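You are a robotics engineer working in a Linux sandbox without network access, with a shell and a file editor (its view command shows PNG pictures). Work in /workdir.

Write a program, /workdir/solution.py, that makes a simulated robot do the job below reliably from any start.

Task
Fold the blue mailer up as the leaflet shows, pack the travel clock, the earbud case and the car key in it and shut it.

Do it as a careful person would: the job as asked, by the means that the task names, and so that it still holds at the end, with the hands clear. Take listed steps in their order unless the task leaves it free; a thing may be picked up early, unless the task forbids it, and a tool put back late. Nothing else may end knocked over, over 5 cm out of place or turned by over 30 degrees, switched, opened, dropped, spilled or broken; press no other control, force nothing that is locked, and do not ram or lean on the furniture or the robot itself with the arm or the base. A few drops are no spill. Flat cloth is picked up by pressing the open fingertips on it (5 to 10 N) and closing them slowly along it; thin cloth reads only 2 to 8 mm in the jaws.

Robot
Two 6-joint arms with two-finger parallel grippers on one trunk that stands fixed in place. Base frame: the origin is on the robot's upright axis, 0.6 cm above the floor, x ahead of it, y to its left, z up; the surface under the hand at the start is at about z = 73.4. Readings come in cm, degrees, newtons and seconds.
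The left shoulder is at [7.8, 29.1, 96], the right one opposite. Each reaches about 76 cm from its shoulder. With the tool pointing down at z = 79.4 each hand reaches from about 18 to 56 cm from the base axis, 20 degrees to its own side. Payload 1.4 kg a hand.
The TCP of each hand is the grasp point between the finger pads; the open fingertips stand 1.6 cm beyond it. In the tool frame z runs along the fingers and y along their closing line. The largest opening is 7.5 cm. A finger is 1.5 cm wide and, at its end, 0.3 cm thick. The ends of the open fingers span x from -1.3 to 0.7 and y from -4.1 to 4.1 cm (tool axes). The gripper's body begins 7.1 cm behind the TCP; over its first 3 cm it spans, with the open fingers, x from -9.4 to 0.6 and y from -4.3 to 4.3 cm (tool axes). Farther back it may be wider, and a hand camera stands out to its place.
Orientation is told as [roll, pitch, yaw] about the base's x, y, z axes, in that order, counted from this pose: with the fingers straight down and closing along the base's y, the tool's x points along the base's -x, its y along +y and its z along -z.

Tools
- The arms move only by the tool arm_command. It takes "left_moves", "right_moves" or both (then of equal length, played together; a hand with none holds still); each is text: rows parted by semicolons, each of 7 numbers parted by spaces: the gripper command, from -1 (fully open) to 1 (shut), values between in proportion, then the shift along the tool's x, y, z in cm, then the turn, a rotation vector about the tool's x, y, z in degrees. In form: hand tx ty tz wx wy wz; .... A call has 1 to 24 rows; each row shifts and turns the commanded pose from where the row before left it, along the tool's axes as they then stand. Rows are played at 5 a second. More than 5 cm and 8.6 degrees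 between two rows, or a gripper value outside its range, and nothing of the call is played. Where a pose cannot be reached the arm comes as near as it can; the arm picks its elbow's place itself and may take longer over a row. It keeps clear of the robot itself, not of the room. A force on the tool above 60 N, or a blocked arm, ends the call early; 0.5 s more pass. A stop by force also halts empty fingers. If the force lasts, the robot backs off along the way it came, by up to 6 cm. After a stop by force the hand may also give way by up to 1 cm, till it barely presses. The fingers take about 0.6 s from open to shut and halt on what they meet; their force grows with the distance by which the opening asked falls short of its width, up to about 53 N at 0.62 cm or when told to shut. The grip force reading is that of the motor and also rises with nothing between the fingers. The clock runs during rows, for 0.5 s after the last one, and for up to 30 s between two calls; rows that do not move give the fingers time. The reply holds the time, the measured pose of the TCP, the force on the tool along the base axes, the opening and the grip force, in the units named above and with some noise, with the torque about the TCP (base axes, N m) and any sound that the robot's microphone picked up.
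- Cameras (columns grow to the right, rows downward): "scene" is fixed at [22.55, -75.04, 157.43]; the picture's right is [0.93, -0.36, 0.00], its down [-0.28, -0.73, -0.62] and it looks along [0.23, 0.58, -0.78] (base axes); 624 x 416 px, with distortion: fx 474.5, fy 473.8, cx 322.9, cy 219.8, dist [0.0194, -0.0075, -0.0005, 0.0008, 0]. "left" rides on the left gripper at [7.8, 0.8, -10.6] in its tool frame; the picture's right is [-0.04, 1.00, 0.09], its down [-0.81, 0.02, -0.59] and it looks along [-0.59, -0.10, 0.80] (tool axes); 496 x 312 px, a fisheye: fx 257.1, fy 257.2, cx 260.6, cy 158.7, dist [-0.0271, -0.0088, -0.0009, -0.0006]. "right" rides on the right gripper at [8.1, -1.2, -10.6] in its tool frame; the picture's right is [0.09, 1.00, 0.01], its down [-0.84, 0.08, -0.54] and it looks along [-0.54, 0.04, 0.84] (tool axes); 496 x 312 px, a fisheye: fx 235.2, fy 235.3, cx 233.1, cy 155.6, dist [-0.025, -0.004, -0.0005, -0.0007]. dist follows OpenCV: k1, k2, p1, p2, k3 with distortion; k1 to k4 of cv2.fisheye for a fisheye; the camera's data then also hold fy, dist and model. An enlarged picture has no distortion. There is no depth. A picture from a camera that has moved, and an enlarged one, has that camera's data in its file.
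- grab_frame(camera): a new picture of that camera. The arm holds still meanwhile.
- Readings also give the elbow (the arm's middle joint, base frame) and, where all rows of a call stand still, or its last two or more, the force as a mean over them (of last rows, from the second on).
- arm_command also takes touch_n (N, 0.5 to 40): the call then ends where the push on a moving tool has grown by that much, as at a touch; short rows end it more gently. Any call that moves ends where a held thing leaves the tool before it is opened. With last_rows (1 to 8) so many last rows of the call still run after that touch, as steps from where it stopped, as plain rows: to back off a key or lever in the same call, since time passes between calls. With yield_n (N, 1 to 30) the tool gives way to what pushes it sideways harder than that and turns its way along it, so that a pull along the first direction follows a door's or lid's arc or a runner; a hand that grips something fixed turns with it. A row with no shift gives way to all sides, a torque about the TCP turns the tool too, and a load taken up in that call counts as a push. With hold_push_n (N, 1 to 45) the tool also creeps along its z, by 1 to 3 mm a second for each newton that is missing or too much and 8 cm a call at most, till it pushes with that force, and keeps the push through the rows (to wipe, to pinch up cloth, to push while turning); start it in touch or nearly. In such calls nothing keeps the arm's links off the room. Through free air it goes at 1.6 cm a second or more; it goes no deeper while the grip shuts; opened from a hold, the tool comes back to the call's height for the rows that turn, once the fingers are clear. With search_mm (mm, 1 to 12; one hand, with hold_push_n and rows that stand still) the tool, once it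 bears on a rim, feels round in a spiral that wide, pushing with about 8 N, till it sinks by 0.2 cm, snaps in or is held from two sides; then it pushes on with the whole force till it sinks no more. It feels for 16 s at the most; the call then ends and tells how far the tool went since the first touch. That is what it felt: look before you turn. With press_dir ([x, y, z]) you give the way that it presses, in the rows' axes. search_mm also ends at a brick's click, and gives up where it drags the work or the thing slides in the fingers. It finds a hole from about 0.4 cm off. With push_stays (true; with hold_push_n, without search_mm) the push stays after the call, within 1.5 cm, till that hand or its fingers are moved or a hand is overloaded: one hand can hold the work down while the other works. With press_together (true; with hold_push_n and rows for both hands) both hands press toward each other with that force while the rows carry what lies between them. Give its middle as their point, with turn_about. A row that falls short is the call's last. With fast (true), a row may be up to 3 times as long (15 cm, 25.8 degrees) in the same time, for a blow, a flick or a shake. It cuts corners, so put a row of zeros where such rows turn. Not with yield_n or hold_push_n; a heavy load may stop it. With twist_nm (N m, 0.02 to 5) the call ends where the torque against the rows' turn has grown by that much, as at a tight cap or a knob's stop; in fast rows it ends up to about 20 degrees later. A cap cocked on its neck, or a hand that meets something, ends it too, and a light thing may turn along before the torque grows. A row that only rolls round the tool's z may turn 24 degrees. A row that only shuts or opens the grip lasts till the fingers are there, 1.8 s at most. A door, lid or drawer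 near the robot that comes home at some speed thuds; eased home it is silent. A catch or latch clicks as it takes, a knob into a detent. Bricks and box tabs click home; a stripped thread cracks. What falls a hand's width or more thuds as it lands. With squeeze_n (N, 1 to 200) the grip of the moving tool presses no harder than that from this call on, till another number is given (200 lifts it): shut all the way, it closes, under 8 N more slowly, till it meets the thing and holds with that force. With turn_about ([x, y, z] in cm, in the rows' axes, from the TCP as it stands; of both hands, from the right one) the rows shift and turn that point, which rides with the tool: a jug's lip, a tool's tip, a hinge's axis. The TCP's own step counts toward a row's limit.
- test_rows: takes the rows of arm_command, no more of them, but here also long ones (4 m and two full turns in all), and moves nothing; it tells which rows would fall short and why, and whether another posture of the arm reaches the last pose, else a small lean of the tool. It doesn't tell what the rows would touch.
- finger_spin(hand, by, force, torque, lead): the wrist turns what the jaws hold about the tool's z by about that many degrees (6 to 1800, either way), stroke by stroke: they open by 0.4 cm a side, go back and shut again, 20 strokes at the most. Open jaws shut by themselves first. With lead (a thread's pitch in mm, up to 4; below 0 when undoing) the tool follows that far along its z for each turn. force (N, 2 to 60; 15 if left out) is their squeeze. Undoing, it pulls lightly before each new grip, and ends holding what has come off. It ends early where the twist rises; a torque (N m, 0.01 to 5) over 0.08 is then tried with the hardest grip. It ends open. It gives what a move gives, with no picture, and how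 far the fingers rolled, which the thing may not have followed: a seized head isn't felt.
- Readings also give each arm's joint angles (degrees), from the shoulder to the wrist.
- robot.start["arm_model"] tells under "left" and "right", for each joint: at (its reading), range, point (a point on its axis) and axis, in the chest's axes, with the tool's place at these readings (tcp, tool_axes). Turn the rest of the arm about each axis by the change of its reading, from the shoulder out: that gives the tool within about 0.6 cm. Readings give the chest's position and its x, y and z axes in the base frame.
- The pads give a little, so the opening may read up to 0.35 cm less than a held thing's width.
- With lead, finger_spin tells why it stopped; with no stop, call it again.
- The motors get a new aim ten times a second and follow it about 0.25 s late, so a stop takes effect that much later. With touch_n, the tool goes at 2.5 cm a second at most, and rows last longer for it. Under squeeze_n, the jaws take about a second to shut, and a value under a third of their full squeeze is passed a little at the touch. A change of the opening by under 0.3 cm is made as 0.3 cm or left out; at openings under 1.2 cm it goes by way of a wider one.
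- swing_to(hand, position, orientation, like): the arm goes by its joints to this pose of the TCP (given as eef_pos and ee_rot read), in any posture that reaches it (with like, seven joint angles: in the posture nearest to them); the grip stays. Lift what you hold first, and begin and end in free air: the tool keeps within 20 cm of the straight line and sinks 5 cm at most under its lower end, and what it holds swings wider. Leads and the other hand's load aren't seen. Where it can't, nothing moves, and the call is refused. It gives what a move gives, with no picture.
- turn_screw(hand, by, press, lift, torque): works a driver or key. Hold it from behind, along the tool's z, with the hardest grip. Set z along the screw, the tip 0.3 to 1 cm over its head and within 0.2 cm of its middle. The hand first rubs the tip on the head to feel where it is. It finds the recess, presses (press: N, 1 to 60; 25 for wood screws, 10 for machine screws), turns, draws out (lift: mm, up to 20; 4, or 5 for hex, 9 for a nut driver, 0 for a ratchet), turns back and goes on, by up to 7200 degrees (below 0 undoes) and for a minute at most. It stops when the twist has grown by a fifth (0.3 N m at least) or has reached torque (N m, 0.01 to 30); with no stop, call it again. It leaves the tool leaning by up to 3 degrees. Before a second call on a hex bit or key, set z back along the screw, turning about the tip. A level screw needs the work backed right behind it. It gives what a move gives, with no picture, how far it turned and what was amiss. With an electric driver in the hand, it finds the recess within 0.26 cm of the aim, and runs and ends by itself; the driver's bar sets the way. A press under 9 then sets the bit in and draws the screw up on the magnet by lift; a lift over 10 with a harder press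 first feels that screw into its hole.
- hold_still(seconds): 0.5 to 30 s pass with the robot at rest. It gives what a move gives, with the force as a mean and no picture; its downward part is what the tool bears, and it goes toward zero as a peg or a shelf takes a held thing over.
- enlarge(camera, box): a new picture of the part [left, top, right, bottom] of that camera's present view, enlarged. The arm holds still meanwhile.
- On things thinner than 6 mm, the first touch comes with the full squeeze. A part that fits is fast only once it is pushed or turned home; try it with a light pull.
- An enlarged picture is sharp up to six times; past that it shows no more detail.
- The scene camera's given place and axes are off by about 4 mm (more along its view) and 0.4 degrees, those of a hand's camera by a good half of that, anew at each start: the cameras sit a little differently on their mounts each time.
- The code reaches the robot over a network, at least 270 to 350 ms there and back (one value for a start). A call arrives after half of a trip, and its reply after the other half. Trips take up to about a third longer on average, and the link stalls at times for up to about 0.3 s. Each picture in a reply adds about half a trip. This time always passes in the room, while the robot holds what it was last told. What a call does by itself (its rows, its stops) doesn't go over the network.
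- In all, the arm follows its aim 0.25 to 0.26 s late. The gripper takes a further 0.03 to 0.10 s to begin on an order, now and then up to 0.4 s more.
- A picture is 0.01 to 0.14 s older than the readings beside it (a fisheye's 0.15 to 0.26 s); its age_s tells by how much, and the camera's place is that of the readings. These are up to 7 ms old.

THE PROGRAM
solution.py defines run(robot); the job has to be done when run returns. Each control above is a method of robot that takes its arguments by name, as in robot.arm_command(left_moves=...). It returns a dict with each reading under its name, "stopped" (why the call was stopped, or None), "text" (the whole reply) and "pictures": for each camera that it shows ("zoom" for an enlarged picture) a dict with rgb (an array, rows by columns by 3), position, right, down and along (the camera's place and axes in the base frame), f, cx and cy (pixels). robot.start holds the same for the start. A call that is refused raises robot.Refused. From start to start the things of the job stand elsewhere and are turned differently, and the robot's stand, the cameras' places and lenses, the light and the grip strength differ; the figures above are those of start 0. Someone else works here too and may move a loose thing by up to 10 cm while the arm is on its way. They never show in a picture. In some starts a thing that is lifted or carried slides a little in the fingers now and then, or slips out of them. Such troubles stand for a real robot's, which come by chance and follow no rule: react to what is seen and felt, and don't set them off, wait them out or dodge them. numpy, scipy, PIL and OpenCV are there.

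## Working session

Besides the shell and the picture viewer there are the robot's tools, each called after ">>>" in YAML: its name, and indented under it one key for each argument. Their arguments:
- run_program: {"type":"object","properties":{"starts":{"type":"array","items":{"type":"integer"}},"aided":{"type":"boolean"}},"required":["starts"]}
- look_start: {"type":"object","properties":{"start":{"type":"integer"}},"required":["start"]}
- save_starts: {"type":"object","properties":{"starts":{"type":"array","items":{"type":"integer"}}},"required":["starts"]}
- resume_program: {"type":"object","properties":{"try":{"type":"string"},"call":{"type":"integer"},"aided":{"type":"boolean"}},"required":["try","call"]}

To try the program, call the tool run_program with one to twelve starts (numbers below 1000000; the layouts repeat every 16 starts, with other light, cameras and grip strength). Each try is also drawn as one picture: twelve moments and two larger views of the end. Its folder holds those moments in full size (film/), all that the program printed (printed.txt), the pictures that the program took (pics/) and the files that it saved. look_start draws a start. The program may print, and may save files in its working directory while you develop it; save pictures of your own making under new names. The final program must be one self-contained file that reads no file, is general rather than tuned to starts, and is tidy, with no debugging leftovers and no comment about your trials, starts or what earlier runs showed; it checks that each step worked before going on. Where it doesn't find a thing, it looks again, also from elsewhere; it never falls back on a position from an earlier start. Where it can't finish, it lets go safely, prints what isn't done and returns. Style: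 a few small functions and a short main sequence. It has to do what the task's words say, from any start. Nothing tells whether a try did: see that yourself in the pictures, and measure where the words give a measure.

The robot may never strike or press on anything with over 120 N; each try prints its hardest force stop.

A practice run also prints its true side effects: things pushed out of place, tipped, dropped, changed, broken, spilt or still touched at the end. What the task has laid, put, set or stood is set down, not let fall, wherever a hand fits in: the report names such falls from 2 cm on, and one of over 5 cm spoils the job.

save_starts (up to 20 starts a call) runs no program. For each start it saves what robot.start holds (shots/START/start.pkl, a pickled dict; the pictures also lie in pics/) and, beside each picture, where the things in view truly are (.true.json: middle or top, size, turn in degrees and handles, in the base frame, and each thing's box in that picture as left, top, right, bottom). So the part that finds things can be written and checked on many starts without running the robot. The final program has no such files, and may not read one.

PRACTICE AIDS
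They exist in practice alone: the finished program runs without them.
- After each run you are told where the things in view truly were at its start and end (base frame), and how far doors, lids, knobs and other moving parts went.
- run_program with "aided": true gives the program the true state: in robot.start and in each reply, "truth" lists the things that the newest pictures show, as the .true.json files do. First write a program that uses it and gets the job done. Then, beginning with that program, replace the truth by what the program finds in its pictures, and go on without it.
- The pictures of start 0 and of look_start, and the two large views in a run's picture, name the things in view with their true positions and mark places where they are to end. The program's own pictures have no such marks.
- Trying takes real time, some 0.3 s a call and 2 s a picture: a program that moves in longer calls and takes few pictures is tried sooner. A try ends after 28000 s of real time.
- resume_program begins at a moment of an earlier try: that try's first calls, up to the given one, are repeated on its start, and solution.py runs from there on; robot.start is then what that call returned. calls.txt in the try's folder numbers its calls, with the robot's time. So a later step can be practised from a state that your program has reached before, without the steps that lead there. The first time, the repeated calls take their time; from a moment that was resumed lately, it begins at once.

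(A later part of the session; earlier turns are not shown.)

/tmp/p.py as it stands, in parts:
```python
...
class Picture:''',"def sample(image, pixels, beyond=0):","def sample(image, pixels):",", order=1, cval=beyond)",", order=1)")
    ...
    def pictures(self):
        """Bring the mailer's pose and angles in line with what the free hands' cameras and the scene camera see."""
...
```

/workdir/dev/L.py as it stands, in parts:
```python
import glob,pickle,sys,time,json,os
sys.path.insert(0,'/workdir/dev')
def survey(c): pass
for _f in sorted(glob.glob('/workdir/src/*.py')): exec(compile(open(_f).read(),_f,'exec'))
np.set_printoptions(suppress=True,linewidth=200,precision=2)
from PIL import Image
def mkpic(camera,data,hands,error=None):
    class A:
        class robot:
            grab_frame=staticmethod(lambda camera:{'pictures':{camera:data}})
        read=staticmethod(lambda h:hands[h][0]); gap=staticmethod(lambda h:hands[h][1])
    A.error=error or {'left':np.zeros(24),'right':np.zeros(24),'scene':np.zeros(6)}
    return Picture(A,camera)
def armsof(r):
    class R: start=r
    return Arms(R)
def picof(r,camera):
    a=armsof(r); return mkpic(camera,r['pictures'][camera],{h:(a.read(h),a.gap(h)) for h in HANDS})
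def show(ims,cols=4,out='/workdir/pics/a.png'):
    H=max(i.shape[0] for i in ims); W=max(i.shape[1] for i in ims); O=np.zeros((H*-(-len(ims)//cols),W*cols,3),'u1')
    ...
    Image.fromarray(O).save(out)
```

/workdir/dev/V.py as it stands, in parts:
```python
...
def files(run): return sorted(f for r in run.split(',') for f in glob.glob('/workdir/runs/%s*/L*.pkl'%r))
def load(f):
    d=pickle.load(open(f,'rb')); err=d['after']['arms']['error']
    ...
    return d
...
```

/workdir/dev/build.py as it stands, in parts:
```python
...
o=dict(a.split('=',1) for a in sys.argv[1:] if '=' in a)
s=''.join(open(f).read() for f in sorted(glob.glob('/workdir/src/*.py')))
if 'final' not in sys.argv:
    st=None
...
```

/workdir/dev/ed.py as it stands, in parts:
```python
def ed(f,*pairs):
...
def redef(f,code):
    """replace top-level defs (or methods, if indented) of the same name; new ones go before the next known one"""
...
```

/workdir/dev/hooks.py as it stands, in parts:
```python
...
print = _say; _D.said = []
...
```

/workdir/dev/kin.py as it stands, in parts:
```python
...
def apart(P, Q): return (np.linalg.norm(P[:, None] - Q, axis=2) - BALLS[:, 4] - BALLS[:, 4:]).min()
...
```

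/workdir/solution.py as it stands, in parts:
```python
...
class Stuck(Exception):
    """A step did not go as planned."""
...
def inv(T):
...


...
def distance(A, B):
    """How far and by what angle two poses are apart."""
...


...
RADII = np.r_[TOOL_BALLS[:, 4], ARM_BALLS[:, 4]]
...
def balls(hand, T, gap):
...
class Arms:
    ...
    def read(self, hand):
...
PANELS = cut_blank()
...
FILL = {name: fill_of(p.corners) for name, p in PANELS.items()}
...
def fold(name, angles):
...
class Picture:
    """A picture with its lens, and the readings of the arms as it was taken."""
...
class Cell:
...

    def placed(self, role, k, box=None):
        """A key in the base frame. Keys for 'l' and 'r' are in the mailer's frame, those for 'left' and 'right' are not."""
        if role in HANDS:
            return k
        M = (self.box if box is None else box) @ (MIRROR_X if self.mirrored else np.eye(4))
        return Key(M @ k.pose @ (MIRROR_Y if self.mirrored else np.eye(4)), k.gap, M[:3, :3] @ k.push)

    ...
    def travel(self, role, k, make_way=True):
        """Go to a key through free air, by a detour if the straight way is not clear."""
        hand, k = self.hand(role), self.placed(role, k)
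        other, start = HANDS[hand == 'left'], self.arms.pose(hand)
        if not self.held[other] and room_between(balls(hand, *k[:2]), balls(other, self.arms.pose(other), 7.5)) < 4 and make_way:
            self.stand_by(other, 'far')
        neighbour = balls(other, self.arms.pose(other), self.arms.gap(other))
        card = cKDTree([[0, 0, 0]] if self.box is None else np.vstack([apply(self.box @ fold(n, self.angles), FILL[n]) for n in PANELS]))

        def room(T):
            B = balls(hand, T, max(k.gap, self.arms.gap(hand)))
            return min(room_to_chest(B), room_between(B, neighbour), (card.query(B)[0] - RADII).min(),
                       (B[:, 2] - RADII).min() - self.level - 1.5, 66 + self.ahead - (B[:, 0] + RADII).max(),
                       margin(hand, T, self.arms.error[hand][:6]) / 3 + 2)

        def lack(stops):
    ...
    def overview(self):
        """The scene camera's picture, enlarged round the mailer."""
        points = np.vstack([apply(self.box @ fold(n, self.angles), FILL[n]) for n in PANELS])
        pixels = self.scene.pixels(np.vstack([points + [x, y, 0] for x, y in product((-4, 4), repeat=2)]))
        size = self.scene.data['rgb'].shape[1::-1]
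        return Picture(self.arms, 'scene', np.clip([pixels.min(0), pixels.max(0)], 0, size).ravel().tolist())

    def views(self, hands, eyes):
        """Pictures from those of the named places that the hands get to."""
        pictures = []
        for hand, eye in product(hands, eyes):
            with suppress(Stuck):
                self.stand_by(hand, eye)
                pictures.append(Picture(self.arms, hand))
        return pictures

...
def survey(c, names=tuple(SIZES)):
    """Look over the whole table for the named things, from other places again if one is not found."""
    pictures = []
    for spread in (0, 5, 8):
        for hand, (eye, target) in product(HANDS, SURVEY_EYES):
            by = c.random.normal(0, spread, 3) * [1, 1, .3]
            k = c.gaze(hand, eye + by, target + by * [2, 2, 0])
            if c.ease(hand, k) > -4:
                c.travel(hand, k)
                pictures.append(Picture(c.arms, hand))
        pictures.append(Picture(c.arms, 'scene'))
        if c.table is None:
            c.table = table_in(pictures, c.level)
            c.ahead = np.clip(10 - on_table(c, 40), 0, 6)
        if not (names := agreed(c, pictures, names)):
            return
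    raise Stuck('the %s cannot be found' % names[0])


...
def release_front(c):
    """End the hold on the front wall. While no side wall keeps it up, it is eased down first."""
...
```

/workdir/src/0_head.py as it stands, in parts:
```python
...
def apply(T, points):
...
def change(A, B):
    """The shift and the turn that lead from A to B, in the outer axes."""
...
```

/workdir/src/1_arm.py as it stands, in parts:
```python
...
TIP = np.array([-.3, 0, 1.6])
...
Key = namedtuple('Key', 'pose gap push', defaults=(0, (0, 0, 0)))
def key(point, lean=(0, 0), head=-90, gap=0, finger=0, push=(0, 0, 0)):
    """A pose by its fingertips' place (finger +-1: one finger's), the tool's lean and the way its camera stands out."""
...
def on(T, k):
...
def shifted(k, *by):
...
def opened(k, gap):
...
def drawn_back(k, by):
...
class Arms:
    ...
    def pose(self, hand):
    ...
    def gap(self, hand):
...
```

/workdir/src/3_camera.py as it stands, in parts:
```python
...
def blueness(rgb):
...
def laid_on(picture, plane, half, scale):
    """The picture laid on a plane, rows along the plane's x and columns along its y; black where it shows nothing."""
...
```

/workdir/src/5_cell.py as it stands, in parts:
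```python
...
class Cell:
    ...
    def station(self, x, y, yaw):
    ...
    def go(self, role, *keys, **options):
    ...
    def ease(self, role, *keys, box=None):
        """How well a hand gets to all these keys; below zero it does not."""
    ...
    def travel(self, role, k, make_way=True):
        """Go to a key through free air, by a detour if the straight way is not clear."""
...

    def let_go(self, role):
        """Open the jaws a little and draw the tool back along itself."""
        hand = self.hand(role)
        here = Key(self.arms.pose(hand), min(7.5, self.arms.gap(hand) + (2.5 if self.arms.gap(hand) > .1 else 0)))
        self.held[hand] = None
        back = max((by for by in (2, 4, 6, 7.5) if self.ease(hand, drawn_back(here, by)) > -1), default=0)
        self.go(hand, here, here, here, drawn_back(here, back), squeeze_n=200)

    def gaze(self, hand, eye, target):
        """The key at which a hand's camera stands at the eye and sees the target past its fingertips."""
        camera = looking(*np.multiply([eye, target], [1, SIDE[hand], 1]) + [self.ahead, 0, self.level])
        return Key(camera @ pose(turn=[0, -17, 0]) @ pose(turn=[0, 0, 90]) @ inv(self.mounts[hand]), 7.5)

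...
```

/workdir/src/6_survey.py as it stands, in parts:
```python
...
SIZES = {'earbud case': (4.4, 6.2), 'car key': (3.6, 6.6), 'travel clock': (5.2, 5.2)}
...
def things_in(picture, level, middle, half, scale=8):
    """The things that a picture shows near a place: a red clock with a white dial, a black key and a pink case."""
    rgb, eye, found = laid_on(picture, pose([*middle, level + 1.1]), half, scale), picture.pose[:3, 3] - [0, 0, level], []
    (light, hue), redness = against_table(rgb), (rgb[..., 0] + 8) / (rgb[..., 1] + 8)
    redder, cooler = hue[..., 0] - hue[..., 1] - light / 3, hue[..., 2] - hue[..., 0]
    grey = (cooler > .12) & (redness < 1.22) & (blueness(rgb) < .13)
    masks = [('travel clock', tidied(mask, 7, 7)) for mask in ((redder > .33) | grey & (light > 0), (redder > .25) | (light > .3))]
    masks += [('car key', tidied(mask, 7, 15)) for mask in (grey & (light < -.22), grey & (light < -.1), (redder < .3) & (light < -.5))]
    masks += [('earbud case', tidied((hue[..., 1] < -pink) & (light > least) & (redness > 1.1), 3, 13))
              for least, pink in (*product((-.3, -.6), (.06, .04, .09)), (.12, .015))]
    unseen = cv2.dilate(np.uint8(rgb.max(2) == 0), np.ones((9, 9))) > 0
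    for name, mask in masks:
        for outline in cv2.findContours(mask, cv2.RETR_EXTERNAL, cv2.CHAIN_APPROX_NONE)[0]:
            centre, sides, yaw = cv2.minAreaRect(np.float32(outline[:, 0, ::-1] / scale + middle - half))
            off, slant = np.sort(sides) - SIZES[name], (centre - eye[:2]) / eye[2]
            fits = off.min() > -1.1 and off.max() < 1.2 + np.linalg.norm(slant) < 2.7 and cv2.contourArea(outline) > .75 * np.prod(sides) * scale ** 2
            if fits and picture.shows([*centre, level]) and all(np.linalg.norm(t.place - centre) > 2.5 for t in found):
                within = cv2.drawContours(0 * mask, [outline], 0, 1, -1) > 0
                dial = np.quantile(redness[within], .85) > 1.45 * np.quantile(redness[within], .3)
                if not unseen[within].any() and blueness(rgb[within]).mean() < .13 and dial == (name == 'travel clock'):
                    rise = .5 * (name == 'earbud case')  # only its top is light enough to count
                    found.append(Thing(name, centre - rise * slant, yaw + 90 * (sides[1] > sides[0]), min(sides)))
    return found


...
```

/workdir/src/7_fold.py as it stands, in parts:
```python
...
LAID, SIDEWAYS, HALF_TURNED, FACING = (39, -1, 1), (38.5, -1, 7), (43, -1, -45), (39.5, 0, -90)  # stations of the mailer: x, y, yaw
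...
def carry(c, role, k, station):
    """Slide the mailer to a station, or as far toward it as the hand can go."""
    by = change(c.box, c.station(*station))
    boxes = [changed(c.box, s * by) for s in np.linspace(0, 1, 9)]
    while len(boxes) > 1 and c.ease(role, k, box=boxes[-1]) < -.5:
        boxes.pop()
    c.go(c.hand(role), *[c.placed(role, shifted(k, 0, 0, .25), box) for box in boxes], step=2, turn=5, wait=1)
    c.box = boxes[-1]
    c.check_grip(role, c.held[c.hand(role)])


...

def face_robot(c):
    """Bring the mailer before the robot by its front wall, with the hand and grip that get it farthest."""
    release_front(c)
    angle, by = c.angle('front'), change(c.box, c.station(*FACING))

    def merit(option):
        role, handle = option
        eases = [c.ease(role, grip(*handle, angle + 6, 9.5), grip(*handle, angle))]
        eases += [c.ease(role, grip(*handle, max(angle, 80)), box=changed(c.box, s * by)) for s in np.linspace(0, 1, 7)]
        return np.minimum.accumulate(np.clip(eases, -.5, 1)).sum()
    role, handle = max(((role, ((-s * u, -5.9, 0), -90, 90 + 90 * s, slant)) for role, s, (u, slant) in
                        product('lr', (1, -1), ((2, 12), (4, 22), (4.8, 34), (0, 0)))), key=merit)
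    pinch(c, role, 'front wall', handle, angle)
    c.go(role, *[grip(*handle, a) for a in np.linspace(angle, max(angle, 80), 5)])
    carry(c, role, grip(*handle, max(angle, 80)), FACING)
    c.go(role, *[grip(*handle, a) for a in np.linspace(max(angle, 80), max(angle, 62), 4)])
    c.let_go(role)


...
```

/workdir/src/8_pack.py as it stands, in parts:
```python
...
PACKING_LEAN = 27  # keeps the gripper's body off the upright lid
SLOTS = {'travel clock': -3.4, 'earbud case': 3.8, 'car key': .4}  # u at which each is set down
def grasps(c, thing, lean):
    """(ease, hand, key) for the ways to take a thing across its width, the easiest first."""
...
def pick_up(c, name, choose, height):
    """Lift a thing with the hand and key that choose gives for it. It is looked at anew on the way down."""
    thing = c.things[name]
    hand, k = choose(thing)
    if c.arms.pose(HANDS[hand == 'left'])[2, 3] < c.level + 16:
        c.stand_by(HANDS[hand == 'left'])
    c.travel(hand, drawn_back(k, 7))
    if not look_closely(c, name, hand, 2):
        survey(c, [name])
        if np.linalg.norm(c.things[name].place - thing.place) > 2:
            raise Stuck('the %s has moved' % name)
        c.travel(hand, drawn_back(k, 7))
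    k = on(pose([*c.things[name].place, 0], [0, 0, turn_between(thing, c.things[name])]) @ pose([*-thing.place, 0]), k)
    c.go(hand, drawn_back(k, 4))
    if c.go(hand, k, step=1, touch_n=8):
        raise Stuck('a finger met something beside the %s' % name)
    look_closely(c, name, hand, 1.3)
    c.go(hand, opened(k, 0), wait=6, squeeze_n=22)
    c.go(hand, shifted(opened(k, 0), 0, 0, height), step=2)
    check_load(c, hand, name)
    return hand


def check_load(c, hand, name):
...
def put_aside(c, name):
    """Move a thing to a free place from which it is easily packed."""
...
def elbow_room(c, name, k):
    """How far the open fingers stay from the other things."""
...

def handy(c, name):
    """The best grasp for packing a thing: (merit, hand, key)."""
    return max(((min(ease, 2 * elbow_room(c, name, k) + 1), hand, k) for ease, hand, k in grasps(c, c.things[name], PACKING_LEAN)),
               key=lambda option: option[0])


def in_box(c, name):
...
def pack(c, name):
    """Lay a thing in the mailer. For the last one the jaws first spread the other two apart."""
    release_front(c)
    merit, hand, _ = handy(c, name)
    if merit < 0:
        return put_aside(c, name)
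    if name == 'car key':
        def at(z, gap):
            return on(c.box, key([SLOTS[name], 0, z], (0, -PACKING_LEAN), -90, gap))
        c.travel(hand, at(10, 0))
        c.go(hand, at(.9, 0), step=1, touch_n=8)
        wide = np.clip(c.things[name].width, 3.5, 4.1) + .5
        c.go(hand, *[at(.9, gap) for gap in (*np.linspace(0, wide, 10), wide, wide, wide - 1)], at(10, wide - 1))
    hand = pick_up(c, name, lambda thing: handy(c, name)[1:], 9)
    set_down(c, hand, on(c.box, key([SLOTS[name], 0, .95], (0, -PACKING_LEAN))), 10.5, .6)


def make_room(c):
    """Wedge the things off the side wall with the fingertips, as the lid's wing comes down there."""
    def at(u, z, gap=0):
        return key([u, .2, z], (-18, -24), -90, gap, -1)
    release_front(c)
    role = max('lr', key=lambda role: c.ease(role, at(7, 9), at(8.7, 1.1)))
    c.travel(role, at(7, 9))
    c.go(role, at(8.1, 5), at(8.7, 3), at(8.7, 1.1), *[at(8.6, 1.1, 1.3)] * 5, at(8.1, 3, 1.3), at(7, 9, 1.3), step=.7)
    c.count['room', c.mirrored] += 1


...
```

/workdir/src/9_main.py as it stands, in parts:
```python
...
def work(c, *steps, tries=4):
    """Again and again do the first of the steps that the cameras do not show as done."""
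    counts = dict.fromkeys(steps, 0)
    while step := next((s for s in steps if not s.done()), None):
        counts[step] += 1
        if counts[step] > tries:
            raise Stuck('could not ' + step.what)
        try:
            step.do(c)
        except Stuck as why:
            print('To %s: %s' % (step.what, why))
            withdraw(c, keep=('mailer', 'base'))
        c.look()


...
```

View /workdir/pics/a.png

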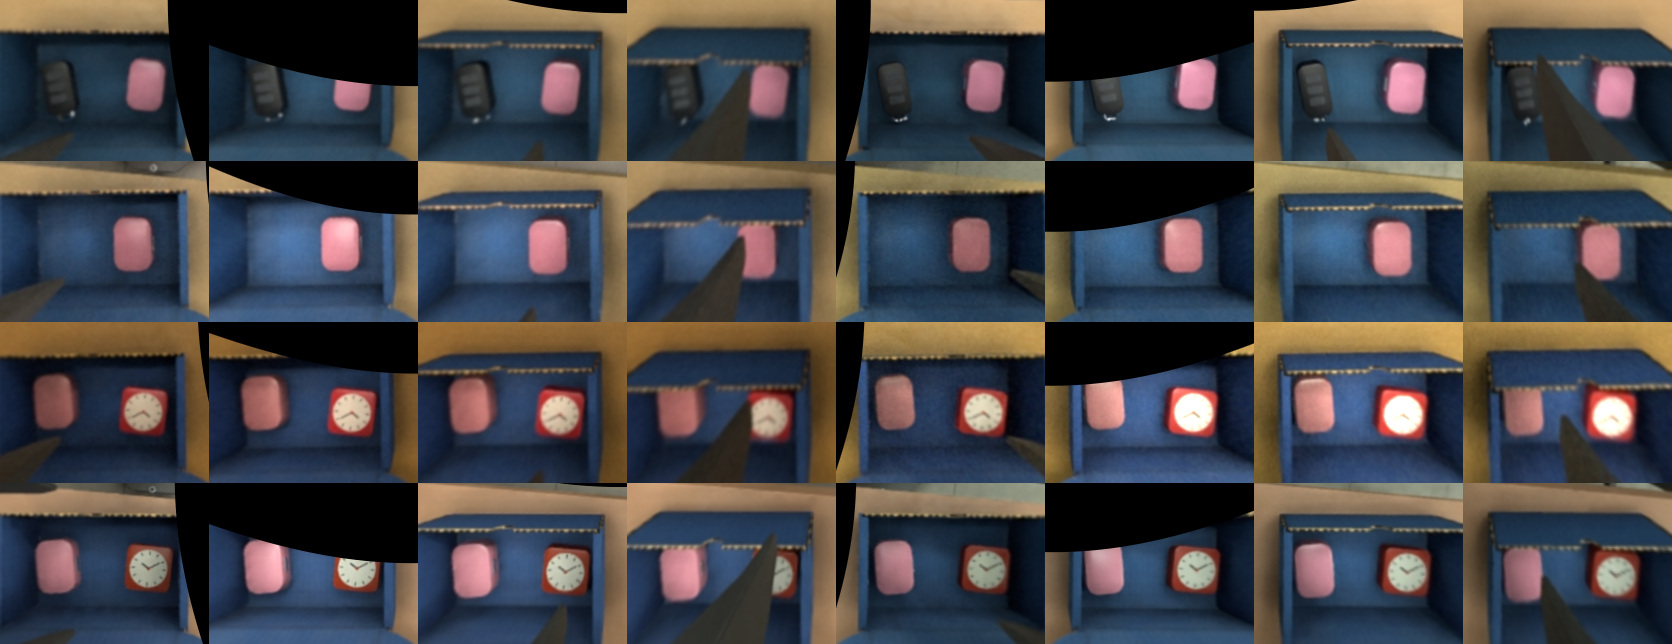

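```bash
cd /workdir/dev; cat > t4.py <<'E'
from V import *
import collections
R=collections.defaultdict(list)
for f in files('093,096,097'):
    if 'close' not in f or 'key' in f: continue
    d=load(f); t=d['truth']; lev=d['after']['level']; n=d['tag'][6:]; v=t['things'][n]
    rgb=laid_on(d['P'][0],pose([*v[0][:2],lev+1.5],[0,0,v[1]]),(2.3,2.3) if 'clock' in n else (1.7,1.7),8)
    r=(rgb[...,0]+8)/(rgb[...,1]+8); R[n].append((np.quantile(r,.85),np.quantile(r,.3)))
for n,v in R.items(): v=np.array(v); print(n,len(v),np.quantile(v[:,0],[0,.03,.1,.5,.9,.97,1]).round(2),np.quantile(v[:,1],[0,.03,.1,.5,.9,.97,1]).round(2))
import json
T=collections.defaultdict(list)
for f in glob.glob('/workdir/shots/*/pics/*scene*.true.json'):
    J=json.load(open(f)); J=J if isinstance(J,list) else J.get('things') or J.get('truth')
    for t in J:
        if t['name'] in SIZES: T[t['name']].append([t.get('tilt',0),*t['size']])
for n,v in T.items(): v=np.array(v); print(n,len(v),v.min(0),v.max(0))
E
OMP_NUM_THREADS=1 python3 t4.py
```

```text
earbud case 122 [1.32 1.33 1.37 1.49 1.64 1.73 1.83] [1.23 1.28 1.33 1.45 1.59 1.68 1.8 ]
travel clock 135 [1.16 1.69 1.85 2.13 2.55 2.73 2.86] [0.92 0.93 0.95 1.   1.06 1.08 1.13]
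travel clock 60 [0.  4.8 4.8 1.7] [0.  5.6 5.6 1.9]
earbud case 60 [0.  4.1 5.8 1.9] [0.  4.7 6.6 2.2]
car key 60 [0.  3.6 7.5 1.7] [0.  3.6 7.5 1.7]
```

```bash
cd /workdir/dev; python3 - <<'E'
from ed import *
ed('6_survey','''                dial = np.quantile(redness[within], .85) > 1.45 * np.quantile(redness[within], .3)
                if not unseen[within].any() and blueness(rgb[within]).mean() < .13 and dial == (name == 'travel clock'):''',
'''                pale, red = np.quantile(redness[within], [.3, .85])
                clock = red > 1.45 * pale or red > 1.8 and np.ptp(sides) < .6  # face up, or face down
                if not unseen[within].any() and blueness(rgb[within]).mean() < .13 and clock == (name == 'travel clock'):''')
ed('7_fold','def face_robot(c):','def face_robot(c, station=FACING):',"change(c.box, c.station(*FACING))\n\n    def merit","change(c.box, c.station(*station))\n\n    def merit","max(angle, 80)), FACING)","max(angle, 80)), station)")
ed('8_pack','''    merit, hand, _ = handy(c, name)
    if merit < 0:
''','''    merit, hand, _ = handy(c, name)
    if crowded := (np.abs(in_box(c, name)) < [16, 12]).all():
        c.mirrored = bool(c.things[name].place[1] > 0)
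        face_robot(c, np.add(FACING, [0, 9, 0]))
    if crowded or merit < 0:
''','''wait=6, squeeze_n=22)
''','''wait=6, squeeze_n=22)
    check_load(c, hand, name)
''')
redef('5_cell','''
    def let_go(self, role):
        """Open the jaws a little and draw the tool back along itself. A thing that they carry is lowered first."""
        hand = self.hand(role)
        if self.held[hand] in self.things and self.arms.gap(hand) > 1:
            here = Key(self.arms.pose(hand))
            self.go(hand, shifted(here, 0, 0, self.level + .6 - apply(here.pose, TIP)[2]), step=1, touch_n=8)
        here = Key(self.arms.pose(hand), min(7.5, self.arms.gap(hand) + (2.5 if self.arms.gap(hand) > .1 else 0)))
        self.held[hand] = None
        back = max((by for by in (2, 4, 6, 7.5) if self.ease(hand, drawn_back(here, by)) > -1), default=0)
        self.go(hand, here, here, here, drawn_back(here, back), squeeze_n=200)
''')
ed('9_main',"        except Stuck as why:\n            print('Stopped","        except (Stuck, robot.Refused) as why:\n            print('Stopped")
E
cat > x_drop.py <<'E'


_DROPS = {'travel clock': (-13.2, 0), 'earbud case': (1.5, 0), 'car key': (9.8, 0)}
_sd = set_down
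def set_down(c, hand, k, height, slack):
    n = c.held[hand]
    if height > 8 and n in _DROPS:
        d = on(c.box, key([*_DROPS.pop(n), 11], (0, -PACKING_LEAN)))
        c.travel(hand, d); c.go(hand, opened(d, 7), wait=3); c.go(hand, d, wait=5)
    _sd(c, hand, k, height, slack)
E
grep -E "lock side|pack" ../runs/097_start46/log.txt | cut -c1-100
```

```text
lock side wall~   #423 (39.6 0.1 -91) B=87 lid=-9
lock side wall~   #443 (39.6 0.1 -90) fe-=90 i-=99
lock side wall   #506 (39.9 0.6 -89) fe+=90 i+=99
pack travel clock   #516 (39.9 0.5 -89) o+=90 t+=80 
pack travel clock   #537 (39.9 0.5 -89)  lock[-3.5 -0.1  1. ] y0 t0
pack earbud case   #557 (39.9 0.5 -90)  case[3.8 0.2 1.1] y89 t0 lock[-3.5 -0.1  1. ] y0 t0
pack car key   #580 (39.9 0.4 -89)  case[5.  0.4 1.1] y95 t0  key[ 0.3 -0.1  1. ] y89 t0 lock[-5.2  
The mailer is folded, packed and shut.
```

```bash
cd /workdir/dev; python3 build.py R=097_start46:516 X=x_drop.py && python3 -c "import ast;ast.parse(open('/workdir/solution.py').read());print('ok')"
```

```text
ok
```

>>> resume_program:
  try: "097_start46"
  call: 516
  aided: true

```text
start 46: the program ran to its end; ended at 2008 s after 580 calls; force stops 0; side effects: lp buds was dropped, not set down; earbud case was let fall 10 cm into its place; picture: runs/098_start46/film.png
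truly, at the start (base frame, cm): blue mailer middle [45.1, -18.6, 73.7], turned 5.0 degrees; travel clock middle [40.4, 19.6, 74.4], turned 134.0 degrees; blue mailer inside top [45.0, -18.2, 73.8], turned 5.0 degrees; earbud case middle [31.4, 6.6, 74.5], turned 115.0 degrees; car key middle [58.4, -41.1, 74.4], turned -160.0 degrees; blue mailer left lid wing middle [32.6, -1.5, 73.7], turned to 0.0 degrees (shut 90.0, open 0.0); blue mailer tuck flap middle [42.9, 7.8, 73.7], turned to -0.0 degrees (shut 90.0, open 0.0); blue mailer lid middle [43.6, -0.7, 73.7], turned to -0.0 degrees (shut 90.0, open 0.0); blue mailer left front ear middle [33.7, -28.4, 73.7], turned to -0.0 degrees (shut 90.0, open 0.0); blue mailer left back ear middle [32.2, -10.7, 73.7], turned to 0.0 degrees (shut 90.0, open 0.0); blue mailer left wall top middle [28.6, -19.9, 73.7], turned to -0.0 degrees (shut 90.0, open 0.0); blue mailer left outer wall middle [32.1, -19.6, 73.7], turned to -0.0 degrees (shut 90.0, open 0.0); blue mailer left inner wall middle [25.2, -20.2, 73.7], turned to -0.0 degrees (shut 90.0, open 0.0); blue mailer back wall middle [44.3, -9.5, 73.7], turned to -0.0 degrees (shut 90.0, open 0.0); blue mailer front wall middle [45.8, -27.6, 73.7], turned to 0.0 degrees (shut 90.0, open 0.0); blue mailer right lid wing middle [54.6, 0.3, 73.7], turned to 0.0 degrees (shut 90.0, open 0.0)
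truly, at the end (base frame, cm): blue mailer middle [40.2, 0.6, 73.7], turned -87.0 degrees; blue mailer left wall top middle [39.7, 10.2, 80.1], turned to 80.4 degrees (shut 90.0, open 0.0); blue mailer right wall top middle [40.7, -8.9, 80.1], turned to 81.3 degrees (shut 90.0, open 0.0); blue mailer left lid wing middle [39.7, 9.3, 77.7], turned to 91.8 degrees (shut 90.0, open 0.0); blue mailer left outer wall middle [39.6, 10.5, 76.9], turned to 89.6 degrees (shut 90.0, open 0.0); blue mailer left inner wall middle [39.7, 9.8, 77.0], turned to 98.8 degrees (shut 90.0, open 0.0); blue mailer right lid wing middle [40.6, -7.9, 77.7], turned to 92.7 degrees (shut 90.0, open 0.0); blue mailer right outer wall middle [40.7, -9.2, 76.9], turned to 89.6 degrees (shut 90.0, open 0.0); blue mailer right inner wall middle [40.7, -8.5, 77.0], turned to 97.9 degrees (shut 90.0, open 0.0); blue mailer lid middle [40.2, 0.6, 80.0], turned to 88.8 degrees (shut 90.0, open 0.0); blue mailer tuck flap middle [34.5, 0.3, 77.2], turned to 90.9 degrees (shut 90.0, open 0.0); blue mailer front wall middle [34.3, 0.3, 76.8], turned to 89.2 degrees (shut 90.0, open 0.0); blue mailer back wall middle [46.0, 1.0, 76.9], turned to 91.2 degrees (shut 90.0, open 0.0)
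truly, parts that move: blue mailer left lid wing turns from 90 (shut) to 0 (open) degrees: 0 at the start, -0.3 to 172 on the way, 91.8 at the end; blue mailer tuck flap turns from 90 (shut) to 0 (open) degrees: -0 at the start, -40.3 to 118.3 on the way, 90.9 at the end; blue mailer lid turns from 90 (shut) to 0 (open) degrees: -0 at the start, -33.6 to 89.5 on the way, 88.8 at the end; blue mailer left front ear turns from 90 (shut) to 0 (open) degrees: -0 at the start, -0 to 164.9 on the way, 89.5 at the end; blue mailer left back ear turns from 90 (shut) to 0 (open) degrees: 0 at the start, -78.9 to 158.9 on the way, 89.5 at the end; blue mailer left wall top turns from 90 (shut) to 0 (open) degrees: -0 at the start, -1.4 to 93.3 on the way, 80.4 at the end; blue mailer left outer wall turns from 90 (shut) to 0 (open) degrees: -0 at the start, -0 to 90.4 on the way, 89.6 at the end; blue mailer left inner wall turns from 90 (shut) to 0 (open) degrees: -0 at the start, -0 to 109.3 on the way, 98.8 at the end
The mailer is folded, packed and shut.
```

```bash
cd /workdir/runs; cut -c1-200 098_start46/log.txt
```

```text
   !! #526  ['heard: thud']
To pack the travel clock: the travel clock is not in the jaws
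pack travel clock   #538 (39.9 0.5 -89)  
   ERR travel clock [-1.3 28. ] -18
survey #583 0.0 case(35 -45)  key(58 -42) lock(40 14)
To pack the travel clock: the travel clock has moved
pack travel clock   #594 (39.9 0.5 -89)  
   ERR travel clock [ 0.1 -0.7] 2
pack travel clock   #621 (39.8 -8.7 -93)  
turn mailer to robot~   #636 (39.4 -0.2 -90) lid=-12
   ERR travel clock [-5.3  4.1] 3
To pack the travel clock: the travel clock is not in the jaws
pack travel clock~   #652 (39.4 -0.2 -90)  
   ERR travel clock [-5.3  4.1] 3
survey #695 0.0 case(35 -45)  key(58 -42) lock(46 32)
To pack the travel clock: the travel clock has moved
pack travel clock~   #706 (39.4 -0.2 -90)  
pack travel clock~   #726 (39.4 -0.1 -90)  lock[-3.2 -0.1  1. ] y90 t0
   !! #735  ['heard: thud']
To pack the earbud case: the earbud case is not in the jaws
pack earbud case~   #747 (39.4 -0.1 -90)  case[1.6 0.2 1.1] y91 t0 lock[-3.2 -0.1  1. ] y90 t0
   ERR earbud case [ -4.9 -43.4] 30
survey #790 0.0 case(40 -1)  key(58 -42) lock(39 3)
To pack the earbud case: the earbud case has moved
pack earbud case~   #801 (39.4 -0.1 -90)  case[1.6 0.2 1.1] y91 t0 lock[-3.2 -0.1  1. ] y90 t0
   !! #803 stopped in row 10 (right hand): the force on the tool changed by as much as was asked; the commanded []
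To pack the car key: the car key is not in the jaws
pack car key~   #825 (39.4 -0.1 -90)  case[1.7 0.4 1.1] y92 t0 lock[-3.2 -0.1  1. ] y90 t0
   !! #827 stopped in row 10 (right hand): the force on the tool changed by as much as was asked; the commanded []
   ERR car key [ 14.9 -27.6] -85
survey #872 0.0 case(40 -1)  key(44 -13) lock(39 3)
To pack the car key: the car key has moved
pack car key~   #883 (39.4 -0.1 -90)  case[2.1 0.6 1.1] y95 t0 lock[-3.2 -0.1  1. ] y90 t0
pack car key~   #910 (35.8 12.1 -101) B=90 lid=-9 w+=-3 case[0.8 2.6 1.1] y87 t0 lock[-4.8  3.   1. ] y78 t0
turn mailer to robot   #925 (39.8 0.3 -90) 
   !! #927 stopped in row 10 (right hand): the force on the tool changed by as much as was asked; the commanded []
   !! #937 stopped in row 11 (right hand): the force on the tool changed by as much as was asked; the commanded []
pack car key   #949 (40.8 0.1 -90)  case[0.9 2.6 1.1] y89 t0  key[ 0.2 -2.4  2. ] y89 t24 lock[-4.7  2.9  1. ] y79 t0
make room by side wall   #961 (40.8 -0.2 -90)  case[0.8 2.6 1.1] y89 t0  key[ 0.1 -2.4  2. ] y89 t24 lock[-4.9  2.9  1. ] y79 t0
make room by side wall~   #973 (40.8 0.0 -90)  case[0.9 2.7 1.1] y89 t0  key[ 0.2 -2.3  2. ] y89 t24 lock[-4.8  3.   1. ] y79 t0
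fold lids wing~   #984 (40.8 -0.1 -90) 
fold lids wing~   #999 (40.9 -0.1 -90) lid=-3 w-=92
fold lids wing   #1009 (40.9 -0.1 -89) flap=-6
fold lids wing   #1021 (39.9 0.3 -89) 
fold lids wing   #1036 (39.9 0.3 -89) w+=93
crease lids flap   #1050 (40.1 0.6 -87) 
shut lid   #1060 (40.2 0.5 -88) flap=52 ERR w-=100(92)
   !! #1080 stopped in row 1 (right hand): the held thing left the tool; the commanded pose is now the measured  []
shut lid   #1096 (39.9 0.3 -87) flap=91 lid=89 ERR w-=101(92)
The mailer is folded, packed and shut.
```

```bash
cd /workdir/dev; python3 - <<'E'
from ed import *
s=open('/workdir/src/8_pack.py').read()
a=s.index('def handy(c, name):'); b=s.index('def make_room(c):')
s=s[:a]+'''def lies_within(c, name, u=8, v=5):
    """Whether a thing lies this near to the middle of the mailer's base."""
    return (np.abs(apply(inv(c.box), [*c.things[name].place, c.level])[:2]) < [u, v]).all()


def slot(c, name, z=.95, gap=0):
    return on(c.box, key([SLOTS[name], 0, z], (0, -PACKING_LEAN), -90, gap))


def handy(c, name):
    """The best grasp for packing a thing: (merit, hand, key). In the mailer the hand fits only about as it does at a slot."""
    def rated(ease, hand, k):
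        if lies_within(c, name):
            return min(ease, 9 - distance(k.pose, slot(c, name).pose)[1] / 5), hand, opened(k, SIZES[name][0] + 1.8)
        return min(ease, 2 * elbow_room(c, name, k) + 1), hand, k
    return max((rated(*grasp) for grasp in grasps(c, c.things[name], PACKING_LEAN)), key=lambda option: option[0])


def spread(c, hand, name):
    """Open the jaws at a thing's slot, so that they push its neighbours apart."""
    wide = SIZES[name][0] + .6
    c.travel(hand, slot(c, name, 10))
    if not c.go(hand, slot(c, name), step=1, touch_n=8):
        c.go(hand, *[slot(c, name, .9, gap) for gap in (*np.linspace(0, wide, 10), wide, wide, wide - 1)])
    c.go(hand, slot(c, name, 10, wide - 1))


def packed(c, name):
    return lies_within(c, name) and c.count['laid', name] > 1


def pack(c, name):
    """Lay a thing in its slot. One that has fallen into the mailer is laid anew if the fingers get at it."""
    release_front(c)
    merit, hand, _ = handy(c, name)
    if lies_within(c, name):
        c.count['laid', name] += 1
        if merit < 0:
            raise Stuck('the %s stays in the mailer as it fell' % name)
    elif lies_within(c, name, 16, 12):
        c.mirrored = bool(c.things[name].place[1] > 0)
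        face_robot(c, np.add(FACING, [0, 9, 0]))
        return put_aside(c, name)
    elif merit < 0:
        return put_aside(c, name)
    elif name == 'car key':
        spread(c, hand, name)
    hand = pick_up(c, name, lambda thing: handy(c, name)[1:], 9)
    set_down(c, hand, slot(c, name), 10.5, .6)
    c.count['laid', name] = 2


'''+s[b:]
open('/workdir/src/8_pack.py','w').write(s)
E
grep -n "in_box" ../src/*.py *.py; sed -i "s/^_DROPS = .*/_DROPS = {'travel clock': (4.5, -1), 'earbud case': (5.5, 1), 'car key': (3, 0)}/; s/(0, -PACKING_LEAN)))/(0, -PACKING_LEAN), -75))/" x_drop.py;  python3 build.py R=097_start46:516 X=x_drop.py && python3 -c "import ast;ast.parse(open('/workdir/solution.py').read());print('ok')"; grep -A14 "STEP pack car key~" ../runs/098_start46/detail.txt | cut -c1-160 | tail -18
```

```text
ok
#873 let_go left tip [ 45.8 -13.2  25. ] lag [ 0.   0.1 -0.1 -0.   0.2  0.2] F [-1.2, -0.4, -0.6] gap 7.48 
#874 let_go right tip [-46.7 -12.7  25. ] lag [-0.  -0.  -0.1  0.   0.1 -0.2] F [-0.2, 0.2, -0.8] gap 7.46 
LOOK   #883 (39.4 -0.1 -90)  case[2.1 0.6 1.1] y95 t0 lock[-3.2 -0.1  1. ] y90 t0
STEP pack car key~
#885 pinch l tip [-2.  -5.9  3.2] lag [-0.   0.   0.2 -0.3  0.  -0.1] F [-0.2, -0.2, 0.4] gap 0.23 
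#886 face_robot l tip [-1.9 -6.   3.2] lag [ 0.  -0.   0.2 -0.3  0.  -0.2] F [0.8, -1.4, 5.8] gap 0.23 
#887 carry left tip [-11.   -6.    3.3] lag [-0.1 -0.   0.  -0.3 -0.   0. ] F [1.6, -2.1, -1.1] gap 0.23 
#888 face_robot l tip [-2.  -6.1  3.2] lag [-0.1  0.   0.2 -0.3  0.1 -0. ] F [-2.2, -1.7, 5.2] gap 0.23 
#889 let_go left tip [-3.7 -6.3 10.5] lag [-0.   0.1 -0.   0.4  0.1  0.2] F [0.0, 0.0, -0.7] gap 2.71 
#893 pick_up right tip [22.8  3.6  4.4] lag [-0.2  0.2 -0.2  0.   0.2 -0.6] F [0.6, -1.2, 1.4] gap 7.46 
#894 pick_up right tip [23.2  2.9  0.4] lag [-0.9 -0.3 -0.2 -0.7  1.7 -0.1] F [-1.1, -0.1, 0.7] gap 7.46 
#896 pick_up right tip [23.3  3.   0.3] lag [-0.8 -0.3 -0.3 -0.8  1.4 -0.1] F [2.2, 0.9, 3.0] gap 3.54 
#897 pick_up right tip [23.2  3.1  4. ] lag [-0.7 -0.2 -0.6 -1.   1.8 -0. ] F [-0.7, -1.1, -1.3] gap 3.54 
#899 set_down right tip [45.1  4.4  0.8] lag [-0.1 -0.1  0.2 -0.3  0.4 -0. ] F [-0.5, 0.4, 0.8] gap 3.54 
#900 set_down right tip [45.1  4.3  0.5] lag [-0.2 -0.1 -0.1 -0.1  0.7 -0.1] F [0.7, -0.6, 0.2] gap 5.54 
#901 set_down right tip [45.1  4.3  4.4] lag [-0.2 -0.1 -0.2 -0.2  0.5 -0. ] F [0.0, -0.5, -1.2] gap 5.54 
LOOK   #910 (35.8 12.1 -101) B=90 lid=-9 w+=-3 case[0.8 2.6 1.1] y87 t0 lock[-4.8  3.   1. ] y78 t0
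STEP turn mailer to robot
```

```bash
cd /workdir/dev; python3 - <<'E'
from ed import *
redef('8_pack','''
def elbow_room(c, name, hand, k):
    """How far the open fingers stay from the other things, and the hand from the mailer."""
    fingers = apply(k.pose, [TIP + [0, y, 0] for y in (-4.2, 4.2)])[:, :2]
    to_things = [np.linalg.norm(fingers - t.place, axis=1).min() - 4 for t in c.things.values() if t.name != name]
    return min(*to_things, (cKDTree(c.card()).query(balls(hand, k.pose, k.gap))[0] - RADII).min())
''')
ed('8_pack','elbow_room(c, name, k)','elbow_room(c, name, hand, k)')
ed('5_cell','''    def placed(self, role''','''    def card(self):
        """Points all over the mailer."""
        return np.vstack([apply(self.box @ fold(name, self.angles), FILL[name]) for name in PANELS])

    def placed(self, role''',"else np.vstack([apply(self.box @ fold(n, self.angles), FILL[n]) for n in PANELS]))","else self.card())",
'''        points = np.vstack([apply(self.box @ fold(n, self.angles), FILL[n]) for n in PANELS])
        pixels = self.scene.pixels(np.vstack([points + [x''','''        pixels = self.scene.pixels(np.vstack([self.card() + [x''')
E
python3 build.py R=097_start46:516 X=x_drop.py && python3 -c "import ast;ast.parse(open('/workdir/solution.py').read());print('ok')"
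```

```text
ok
```

>>> resume_program:
  try: "097_start46"
  call: 516
  aided: true

```text
start 46: the program ran to its end; ended at 2364 s after 843 calls; force stops 0; side effects: lp clock was dropped, not set down; lp buds was dropped, not set down; travel clock was let fall 10 cm into its place; earbud case was let fall 8 cm into its place; picture: runs/099_start46/film.png
truly, at the start (base frame, cm): blue mailer middle [45.1, -18.6, 73.7], turned 5.0 degrees; travel clock middle [40.4, 19.6, 74.4], turned 134.0 degrees; blue mailer inside top [45.0, -18.2, 73.8], turned 5.0 degrees; earbud case middle [31.4, 6.6, 74.5], turned 115.0 degrees; car key middle [58.4, -41.1, 74.4], turned -160.0 degrees; blue mailer left lid wing middle [32.6, -1.5, 73.7], turned to 0.0 degrees (shut 90.0, open 0.0); blue mailer tuck flap middle [42.9, 7.8, 73.7], turned to -0.0 degrees (shut 90.0, open 0.0); blue mailer lid middle [43.6, -0.7, 73.7], turned to -0.0 degrees (shut 90.0, open 0.0); blue mailer left front ear middle [33.7, -28.4, 73.7], turned to -0.0 degrees (shut 90.0, open 0.0); blue mailer left back ear middle [32.2, -10.7, 73.7], turned to 0.0 degrees (shut 90.0, open 0.0); blue mailer left wall top middle [28.6, -19.9, 73.7], turned to -0.0 degrees (shut 90.0, open 0.0); blue mailer left outer wall middle [32.1, -19.6, 73.7], turned to -0.0 degrees (shut 90.0, open 0.0); blue mailer left inner wall middle [25.2, -20.2, 73.7], turned to -0.0 degrees (shut 90.0, open 0.0); blue mailer back wall middle [44.3, -9.5, 73.7], turned to -0.0 degrees (shut 90.0, open 0.0); blue mailer front wall middle [45.8, -27.6, 73.7], turned to 0.0 degrees (shut 90.0, open 0.0); blue mailer right lid wing middle [54.6, 0.3, 73.7], turned to 0.0 degrees (shut 90.0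, open 0.0)
truly, at the end (base frame, cm): blue mailer middle [39.6, 0.2, 73.7], turned -90.0 degrees; travel clock middle [38.2, -3.8, 74.7], turned 14.0 degrees; blue mailer inside top [40.0, 0.2, 73.8], turned -90.0 degrees; earbud case middle [43.4, -6.2, 76.9], turned -58.0 degrees; car key middle [58.4, -41.1, 74.4], turned -160.0 degrees; blue mailer right lid wing middle [46.9, -10.8, 85.7], turned to 1.1 degrees (shut 90.0, open 0.0); blue mailer left lid wing middle [46.7, 11.3, 85.7], turned to 1.3 degrees (shut 90.0, open 0.0); blue mailer right wall top middle [39.6, -9.3, 80.0], turned to 94.2 degrees (shut 90.0, open 0.0); blue mailer left wall top middle [39.5, 9.7, 80.1], turned to 80.1 degrees (shut 90.0, open 0.0); blue mailer right outer wall middle [39.6, -9.6, 76.9], turned to 89.6 degrees (shut 90.0, open 0.0); blue mailer left outer wall middle [39.5, 10.1, 76.9], turned to 89.6 degrees (shut 90.0, open 0.0); blue mailer left inner wall middle [39.5, 9.4, 77.0], turned to 99.2 degrees (shut 90.0, open 0.0); blue mailer right inner wall middle [39.6, -8.9, 76.9], turned to 85.1 degrees (shut 90.0, open 0.0); blue mailer tuck flap middle [49.1, 0.3, 93.8], turned to -6.7 degrees (shut 90.0, open 0.0); blue mailer lid middle [46.8, 0.3, 85.6], turned to -12.8 degrees (shut 90.0, open 0.0); blue mailer front wall middle [33.6, 0.2, 76.8], turned to 88.9 degrees (shut 90.0, open 0.0)
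truly, parts that move: blue mailer left lid wing turns from 90 (shut) to 0 (open) degrees: 0 at the start, 0 to 1.4 on the way, 1.3 at the end; blue mailer tuck flap turns from 90 (shut) to 0 (open) degrees: -0 at the start, -6.7 to -0 on the way, -6.7 at the end; blue mailer lid turns from 90 (shut) to 0 (open) degrees: -0 at the start, -14.9 to -0 on the way, -12.8 at the end; blue mailer left front ear turns from 90 (shut) to 0 (open) degrees: -0 at the start, -0 to 89.5 on the way, 89.5 at the end; blue mailer left back ear turns from 90 (shut) to 0 (open) degrees: 0 at the start, 0 to 89.5 on the way, 89.5 at the end; blue mailer left wall top turns from 90 (shut) to 0 (open) degrees: -0 at the start, -0 to 80.1 on the way, 80.1 at the end; blue mailer left outer wall turns from 90 (shut) to 0 (open) degrees: -0 at the start, -0 to 89.6 on the way, 89.6 at the end; blue mailer left inner wall turns from 90 (shut) to 0 (open) degrees: -0 at the start, -0 to 99.2 on the way, 99.2 at the end
Stopped: could not pack the earbud case. Not done: pack the three things; shut the lid.
```

```bash
cd /workdir/runs; cut -c1-200 $(ls | tail -1)/log.txt
```

```text
   !! #526  ['heard: thud']
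To pack the travel clock: the travel clock is not in the jaws
pack travel clock   #538 (39.9 0.5 -89)  lock[ 4.5 -1.   1. ] y13 t0
   ERR travel clock [-0.6 45.8] -6
survey #583 0.0 case(35 -45)  key(58 -42) lock(39 -4)
To pack the travel clock: the travel clock has moved
pack travel clock   #594 (39.9 0.5 -89)  lock[ 4.5 -1.   1. ] y13 t0
survey #637 0.0 case(35 -45)  key(58 -42) lock(39 -4)
   !! #640 stopped in row 2 (left hand): the force on the tool changed by as much as was asked; the commanded p []
To pack the travel clock: a finger met something beside the travel clock
pack travel clock   #651 (40.4 0.0 -88) i+=85 lid=-12 t+=95 lock[ 4.5 -1.   1. ] y14 t0
survey #694 0.0 case(35 -45)  key(58 -42) lock(39 -5)
   !! #697 stopped in row 2 (left hand): the force on the tool changed by as much as was asked; the commanded p []
To pack the travel clock: a finger met something beside the travel clock
pack travel clock   #708 (40.4 -0.0 -88)  lock[ 4.5 -1.   1. ] y14 t0
To pack the earbud case: the earbud case is not in the jaws
pack earbud case   #729 (40.4 -0.5 -87)  case[6.4 3.9 3.2] y122 t90 lock[ 4.  -1.3  1. ] y14 t0
   ERR earbud case [ -9.8 -38.2] 61
   !! #836  ["right hand out of reach, approached as far as the arm can: row 18 (row 18: the arm would meet the robot's body; short by 0.6 cm and 2.0 degrees)"]
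survey #836 0.0 case(35 -45)  key(58 -42) lock(39 -5)
   ERR earbud case [ -9.8 -38.2] 61
To pack the earbud case: the arm fell short
pack earbud case   #846 (40.4 -0.5 -87)  case[6.4 3.9 3.2] y122 t90 lock[ 4.  -1.3  1. ] y14 t0
   ERR earbud case [ -9.8 -38.2] 61
   !! #908  ["left hand out of reach, approached as far as the arm can: row 12 (row 12: the arm would meet the robot's body; short by 2.1 cm and 5.0 degrees)"]
survey #908 0.0 case(35 -45)  key(58 -42) lock(39 -5)
   ERR earbud case [ -9.8 -38.2] 61
To pack the earbud case: the arm fell short
pack earbud case   #919 (40.4 -0.5 -87) flap=-6 case[6.4 3.9 3.2] y122 t90 lock[ 4.  -1.3  1. ] y14 t0
   ERR earbud case [ -9.8 -38.2] 61
survey #1004 0.0 case(46 -6)  key(58 -42) lock(39 -5)
   ERR earbud case [1.5 2.6] 73
To pack the earbud case: the earbud case has moved
pack earbud case   #1014 (40.9 -1.8 -95) B=90 case[6.4 4.  3.2] y122 t90 lock[ 4.1 -1.3  1. ] y13 t0
   ERR earbud case [ 2.8 -8.1] 77
survey #1065 0.0 case(45 4)  key(58 -42) lock(39 -5)
   ERR earbud case [2.1 2.1] -13
To pack the earbud case: the earbud case has moved
pack earbud case   #1076 (39.2 8.7 -91)  case[6.4 4.  3.2] y122 t90 lock[ 4.  -1.4  1. ] y13 t0
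turn mailer to robot   #1091 (39.1 0.4 -90) 
   ERR earbud case [ 2.1 19.7] -12
survey #1142 0.0 case(45 -13)  key(58 -42) lock(39 -5)
   ERR earbud case [2. 2.] -12
To pack the earbud case: the earbud case has moved
pack earbud case   #1153 (39.1 -8.9 -90)  case[6.5 4.  3.2] y123 t90 lock[ 4.1 -1.3  1. ] y14 t0
turn mailer to robot~   #1168 (39.3 0.1 -90) 
   ERR earbud case [  2.2 -15.8] -13
survey #1218 0.0 case(45 4)  key(58 -42) lock(39 -5)
   ERR earbud case [2.2 2. ] -13
To pack the earbud case: the earbud case has moved
pack earbud case~   #1229 (39.0 9.0 -91)  case[6.5 3.9 3.2] y122 t90 lock[ 4.  -1.3  1. ] y14 t0
turn mailer to robot   #1244 (39.3 0.2 -90) 
   ERR earbud case [ 2.  19.7] -13
survey #1333 0.0 case(45 -13)  key(58 -42) lock(39 -5)
   ERR earbud case [1.8 2. ] -2
To pack the earbud case: the earbud case has moved
pack earbud case   #1344 (39.2 -8.8 -90)  case[6.4 3.9 3.2] y122 t90 lock[ 4.  -1.3  1. ] y14 t0
turn mailer to robot~   #1359 (39.4 -0.1 -90) 
Stopped: could not pack the earbud case. Not done: pack the three things; shut the lid.
```

```bash
cd /workdir/dev; python3 - <<'E'
from ed import *
ed('8_pack','u=8, v=5','u=10.5, v=7',"        if merit < 0:\n            raise Stuck('the %s stays","        if merit < 0 or not lies_within(c, name, 4, 2.5):\n            raise Stuck('the %s stays")
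ed('6_survey','''                c.travel(hand, k)
                pictures.append(Picture(c.arms, hand))
''','''                with suppress(Stuck):
                    c.travel(hand, k)
                    pictures.append(Picture(c.arms, hand))
''')
import glob
for f in sorted(glob.glob('/workdir/src/*.py')):
    s=open(f).read().strip('\n'); open(f,'w').write(s+('\n' if '9_main' in f else '\n\n\n'))
E
sed -i "s/^_DROPS = .*/_DROPS = {'travel clock': (2, -1)}/" x_drop.py; python3 build.py final; cd ..; python3 -m pyflakes solution.py 2>&1 | head; python3 -m pycodestyle --max-line-length=160 solution.py 2>&1 | head; awk 'length>140' solution.py | wc -l;  awk 'length>130' solution.py | wc -l; awk 'length>120' solution.py | wc -l; wc solution.py; python3 - <<'E'
import ast,re
s=open('/workdir/solution.py').read(); t=ast.parse(s)
F=[(n.end_lineno-n.lineno+1,n.name,bool(ast.get_docstring(n))) for n in ast.walk(t) if isinstance(n,ast.FunctionDef)]
print(len(F),sorted(F)[::-1][:12])
print('unused',[n for _,n,_ in F if len(re.findall(r'\b%s\b'%n,s))<2])
print('unused const',[n for n in set(re.findall(r'\b[A-Z_]{3,}\b',s)) if len(re.findall(r'\b%s\b'%n,s))<2])
print('no doc',[n.name for n in t.body if isinstance(n,ast.FunctionDef) and not ast.get_docstring(n) and n.end_lineno-n.lineno>2])
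E
```

```text
python3.13: No module named pyflakes
python3.13: No module named pycodestyle
10
37
77
 1688 11088 83054 solution.py
190 [(33, 'travel', True), (32, 'lock_side', True), (31, 'fit_state', True), (30, 'shut', True), (24, 'things_in', True), (24, 'sight_blank', True), (24, 'play', True), (22, 'put_aside', True), (22, 'pick_up', True), (20, 'shove', True), (20, 'cut_blank', True), (19, 'roll_side', True)]
unused ['run']
unused const ['MORPH_ELLIPSE', 'MORPH_CLOSE', 'MORPH_OPEN', 'CHAIN_APPROX_NONE', 'CHAIN_APPROX_SIMPLE', 'INTER_LINEAR', 'TM_CCORR']
no doc ['pose', 'about', 'room_to_chest', 'outline_of', 'tidied', 'clearest_way', 'pinch', 'prise_front', 'prise_flap', 'prise_side', 'raise_side', 'set_down', 'crease_flap', 'withdraw', 'lay_ready', 'raise_walls', 'lock_sides', 'pack_things', 'close_lid', 'run']
```

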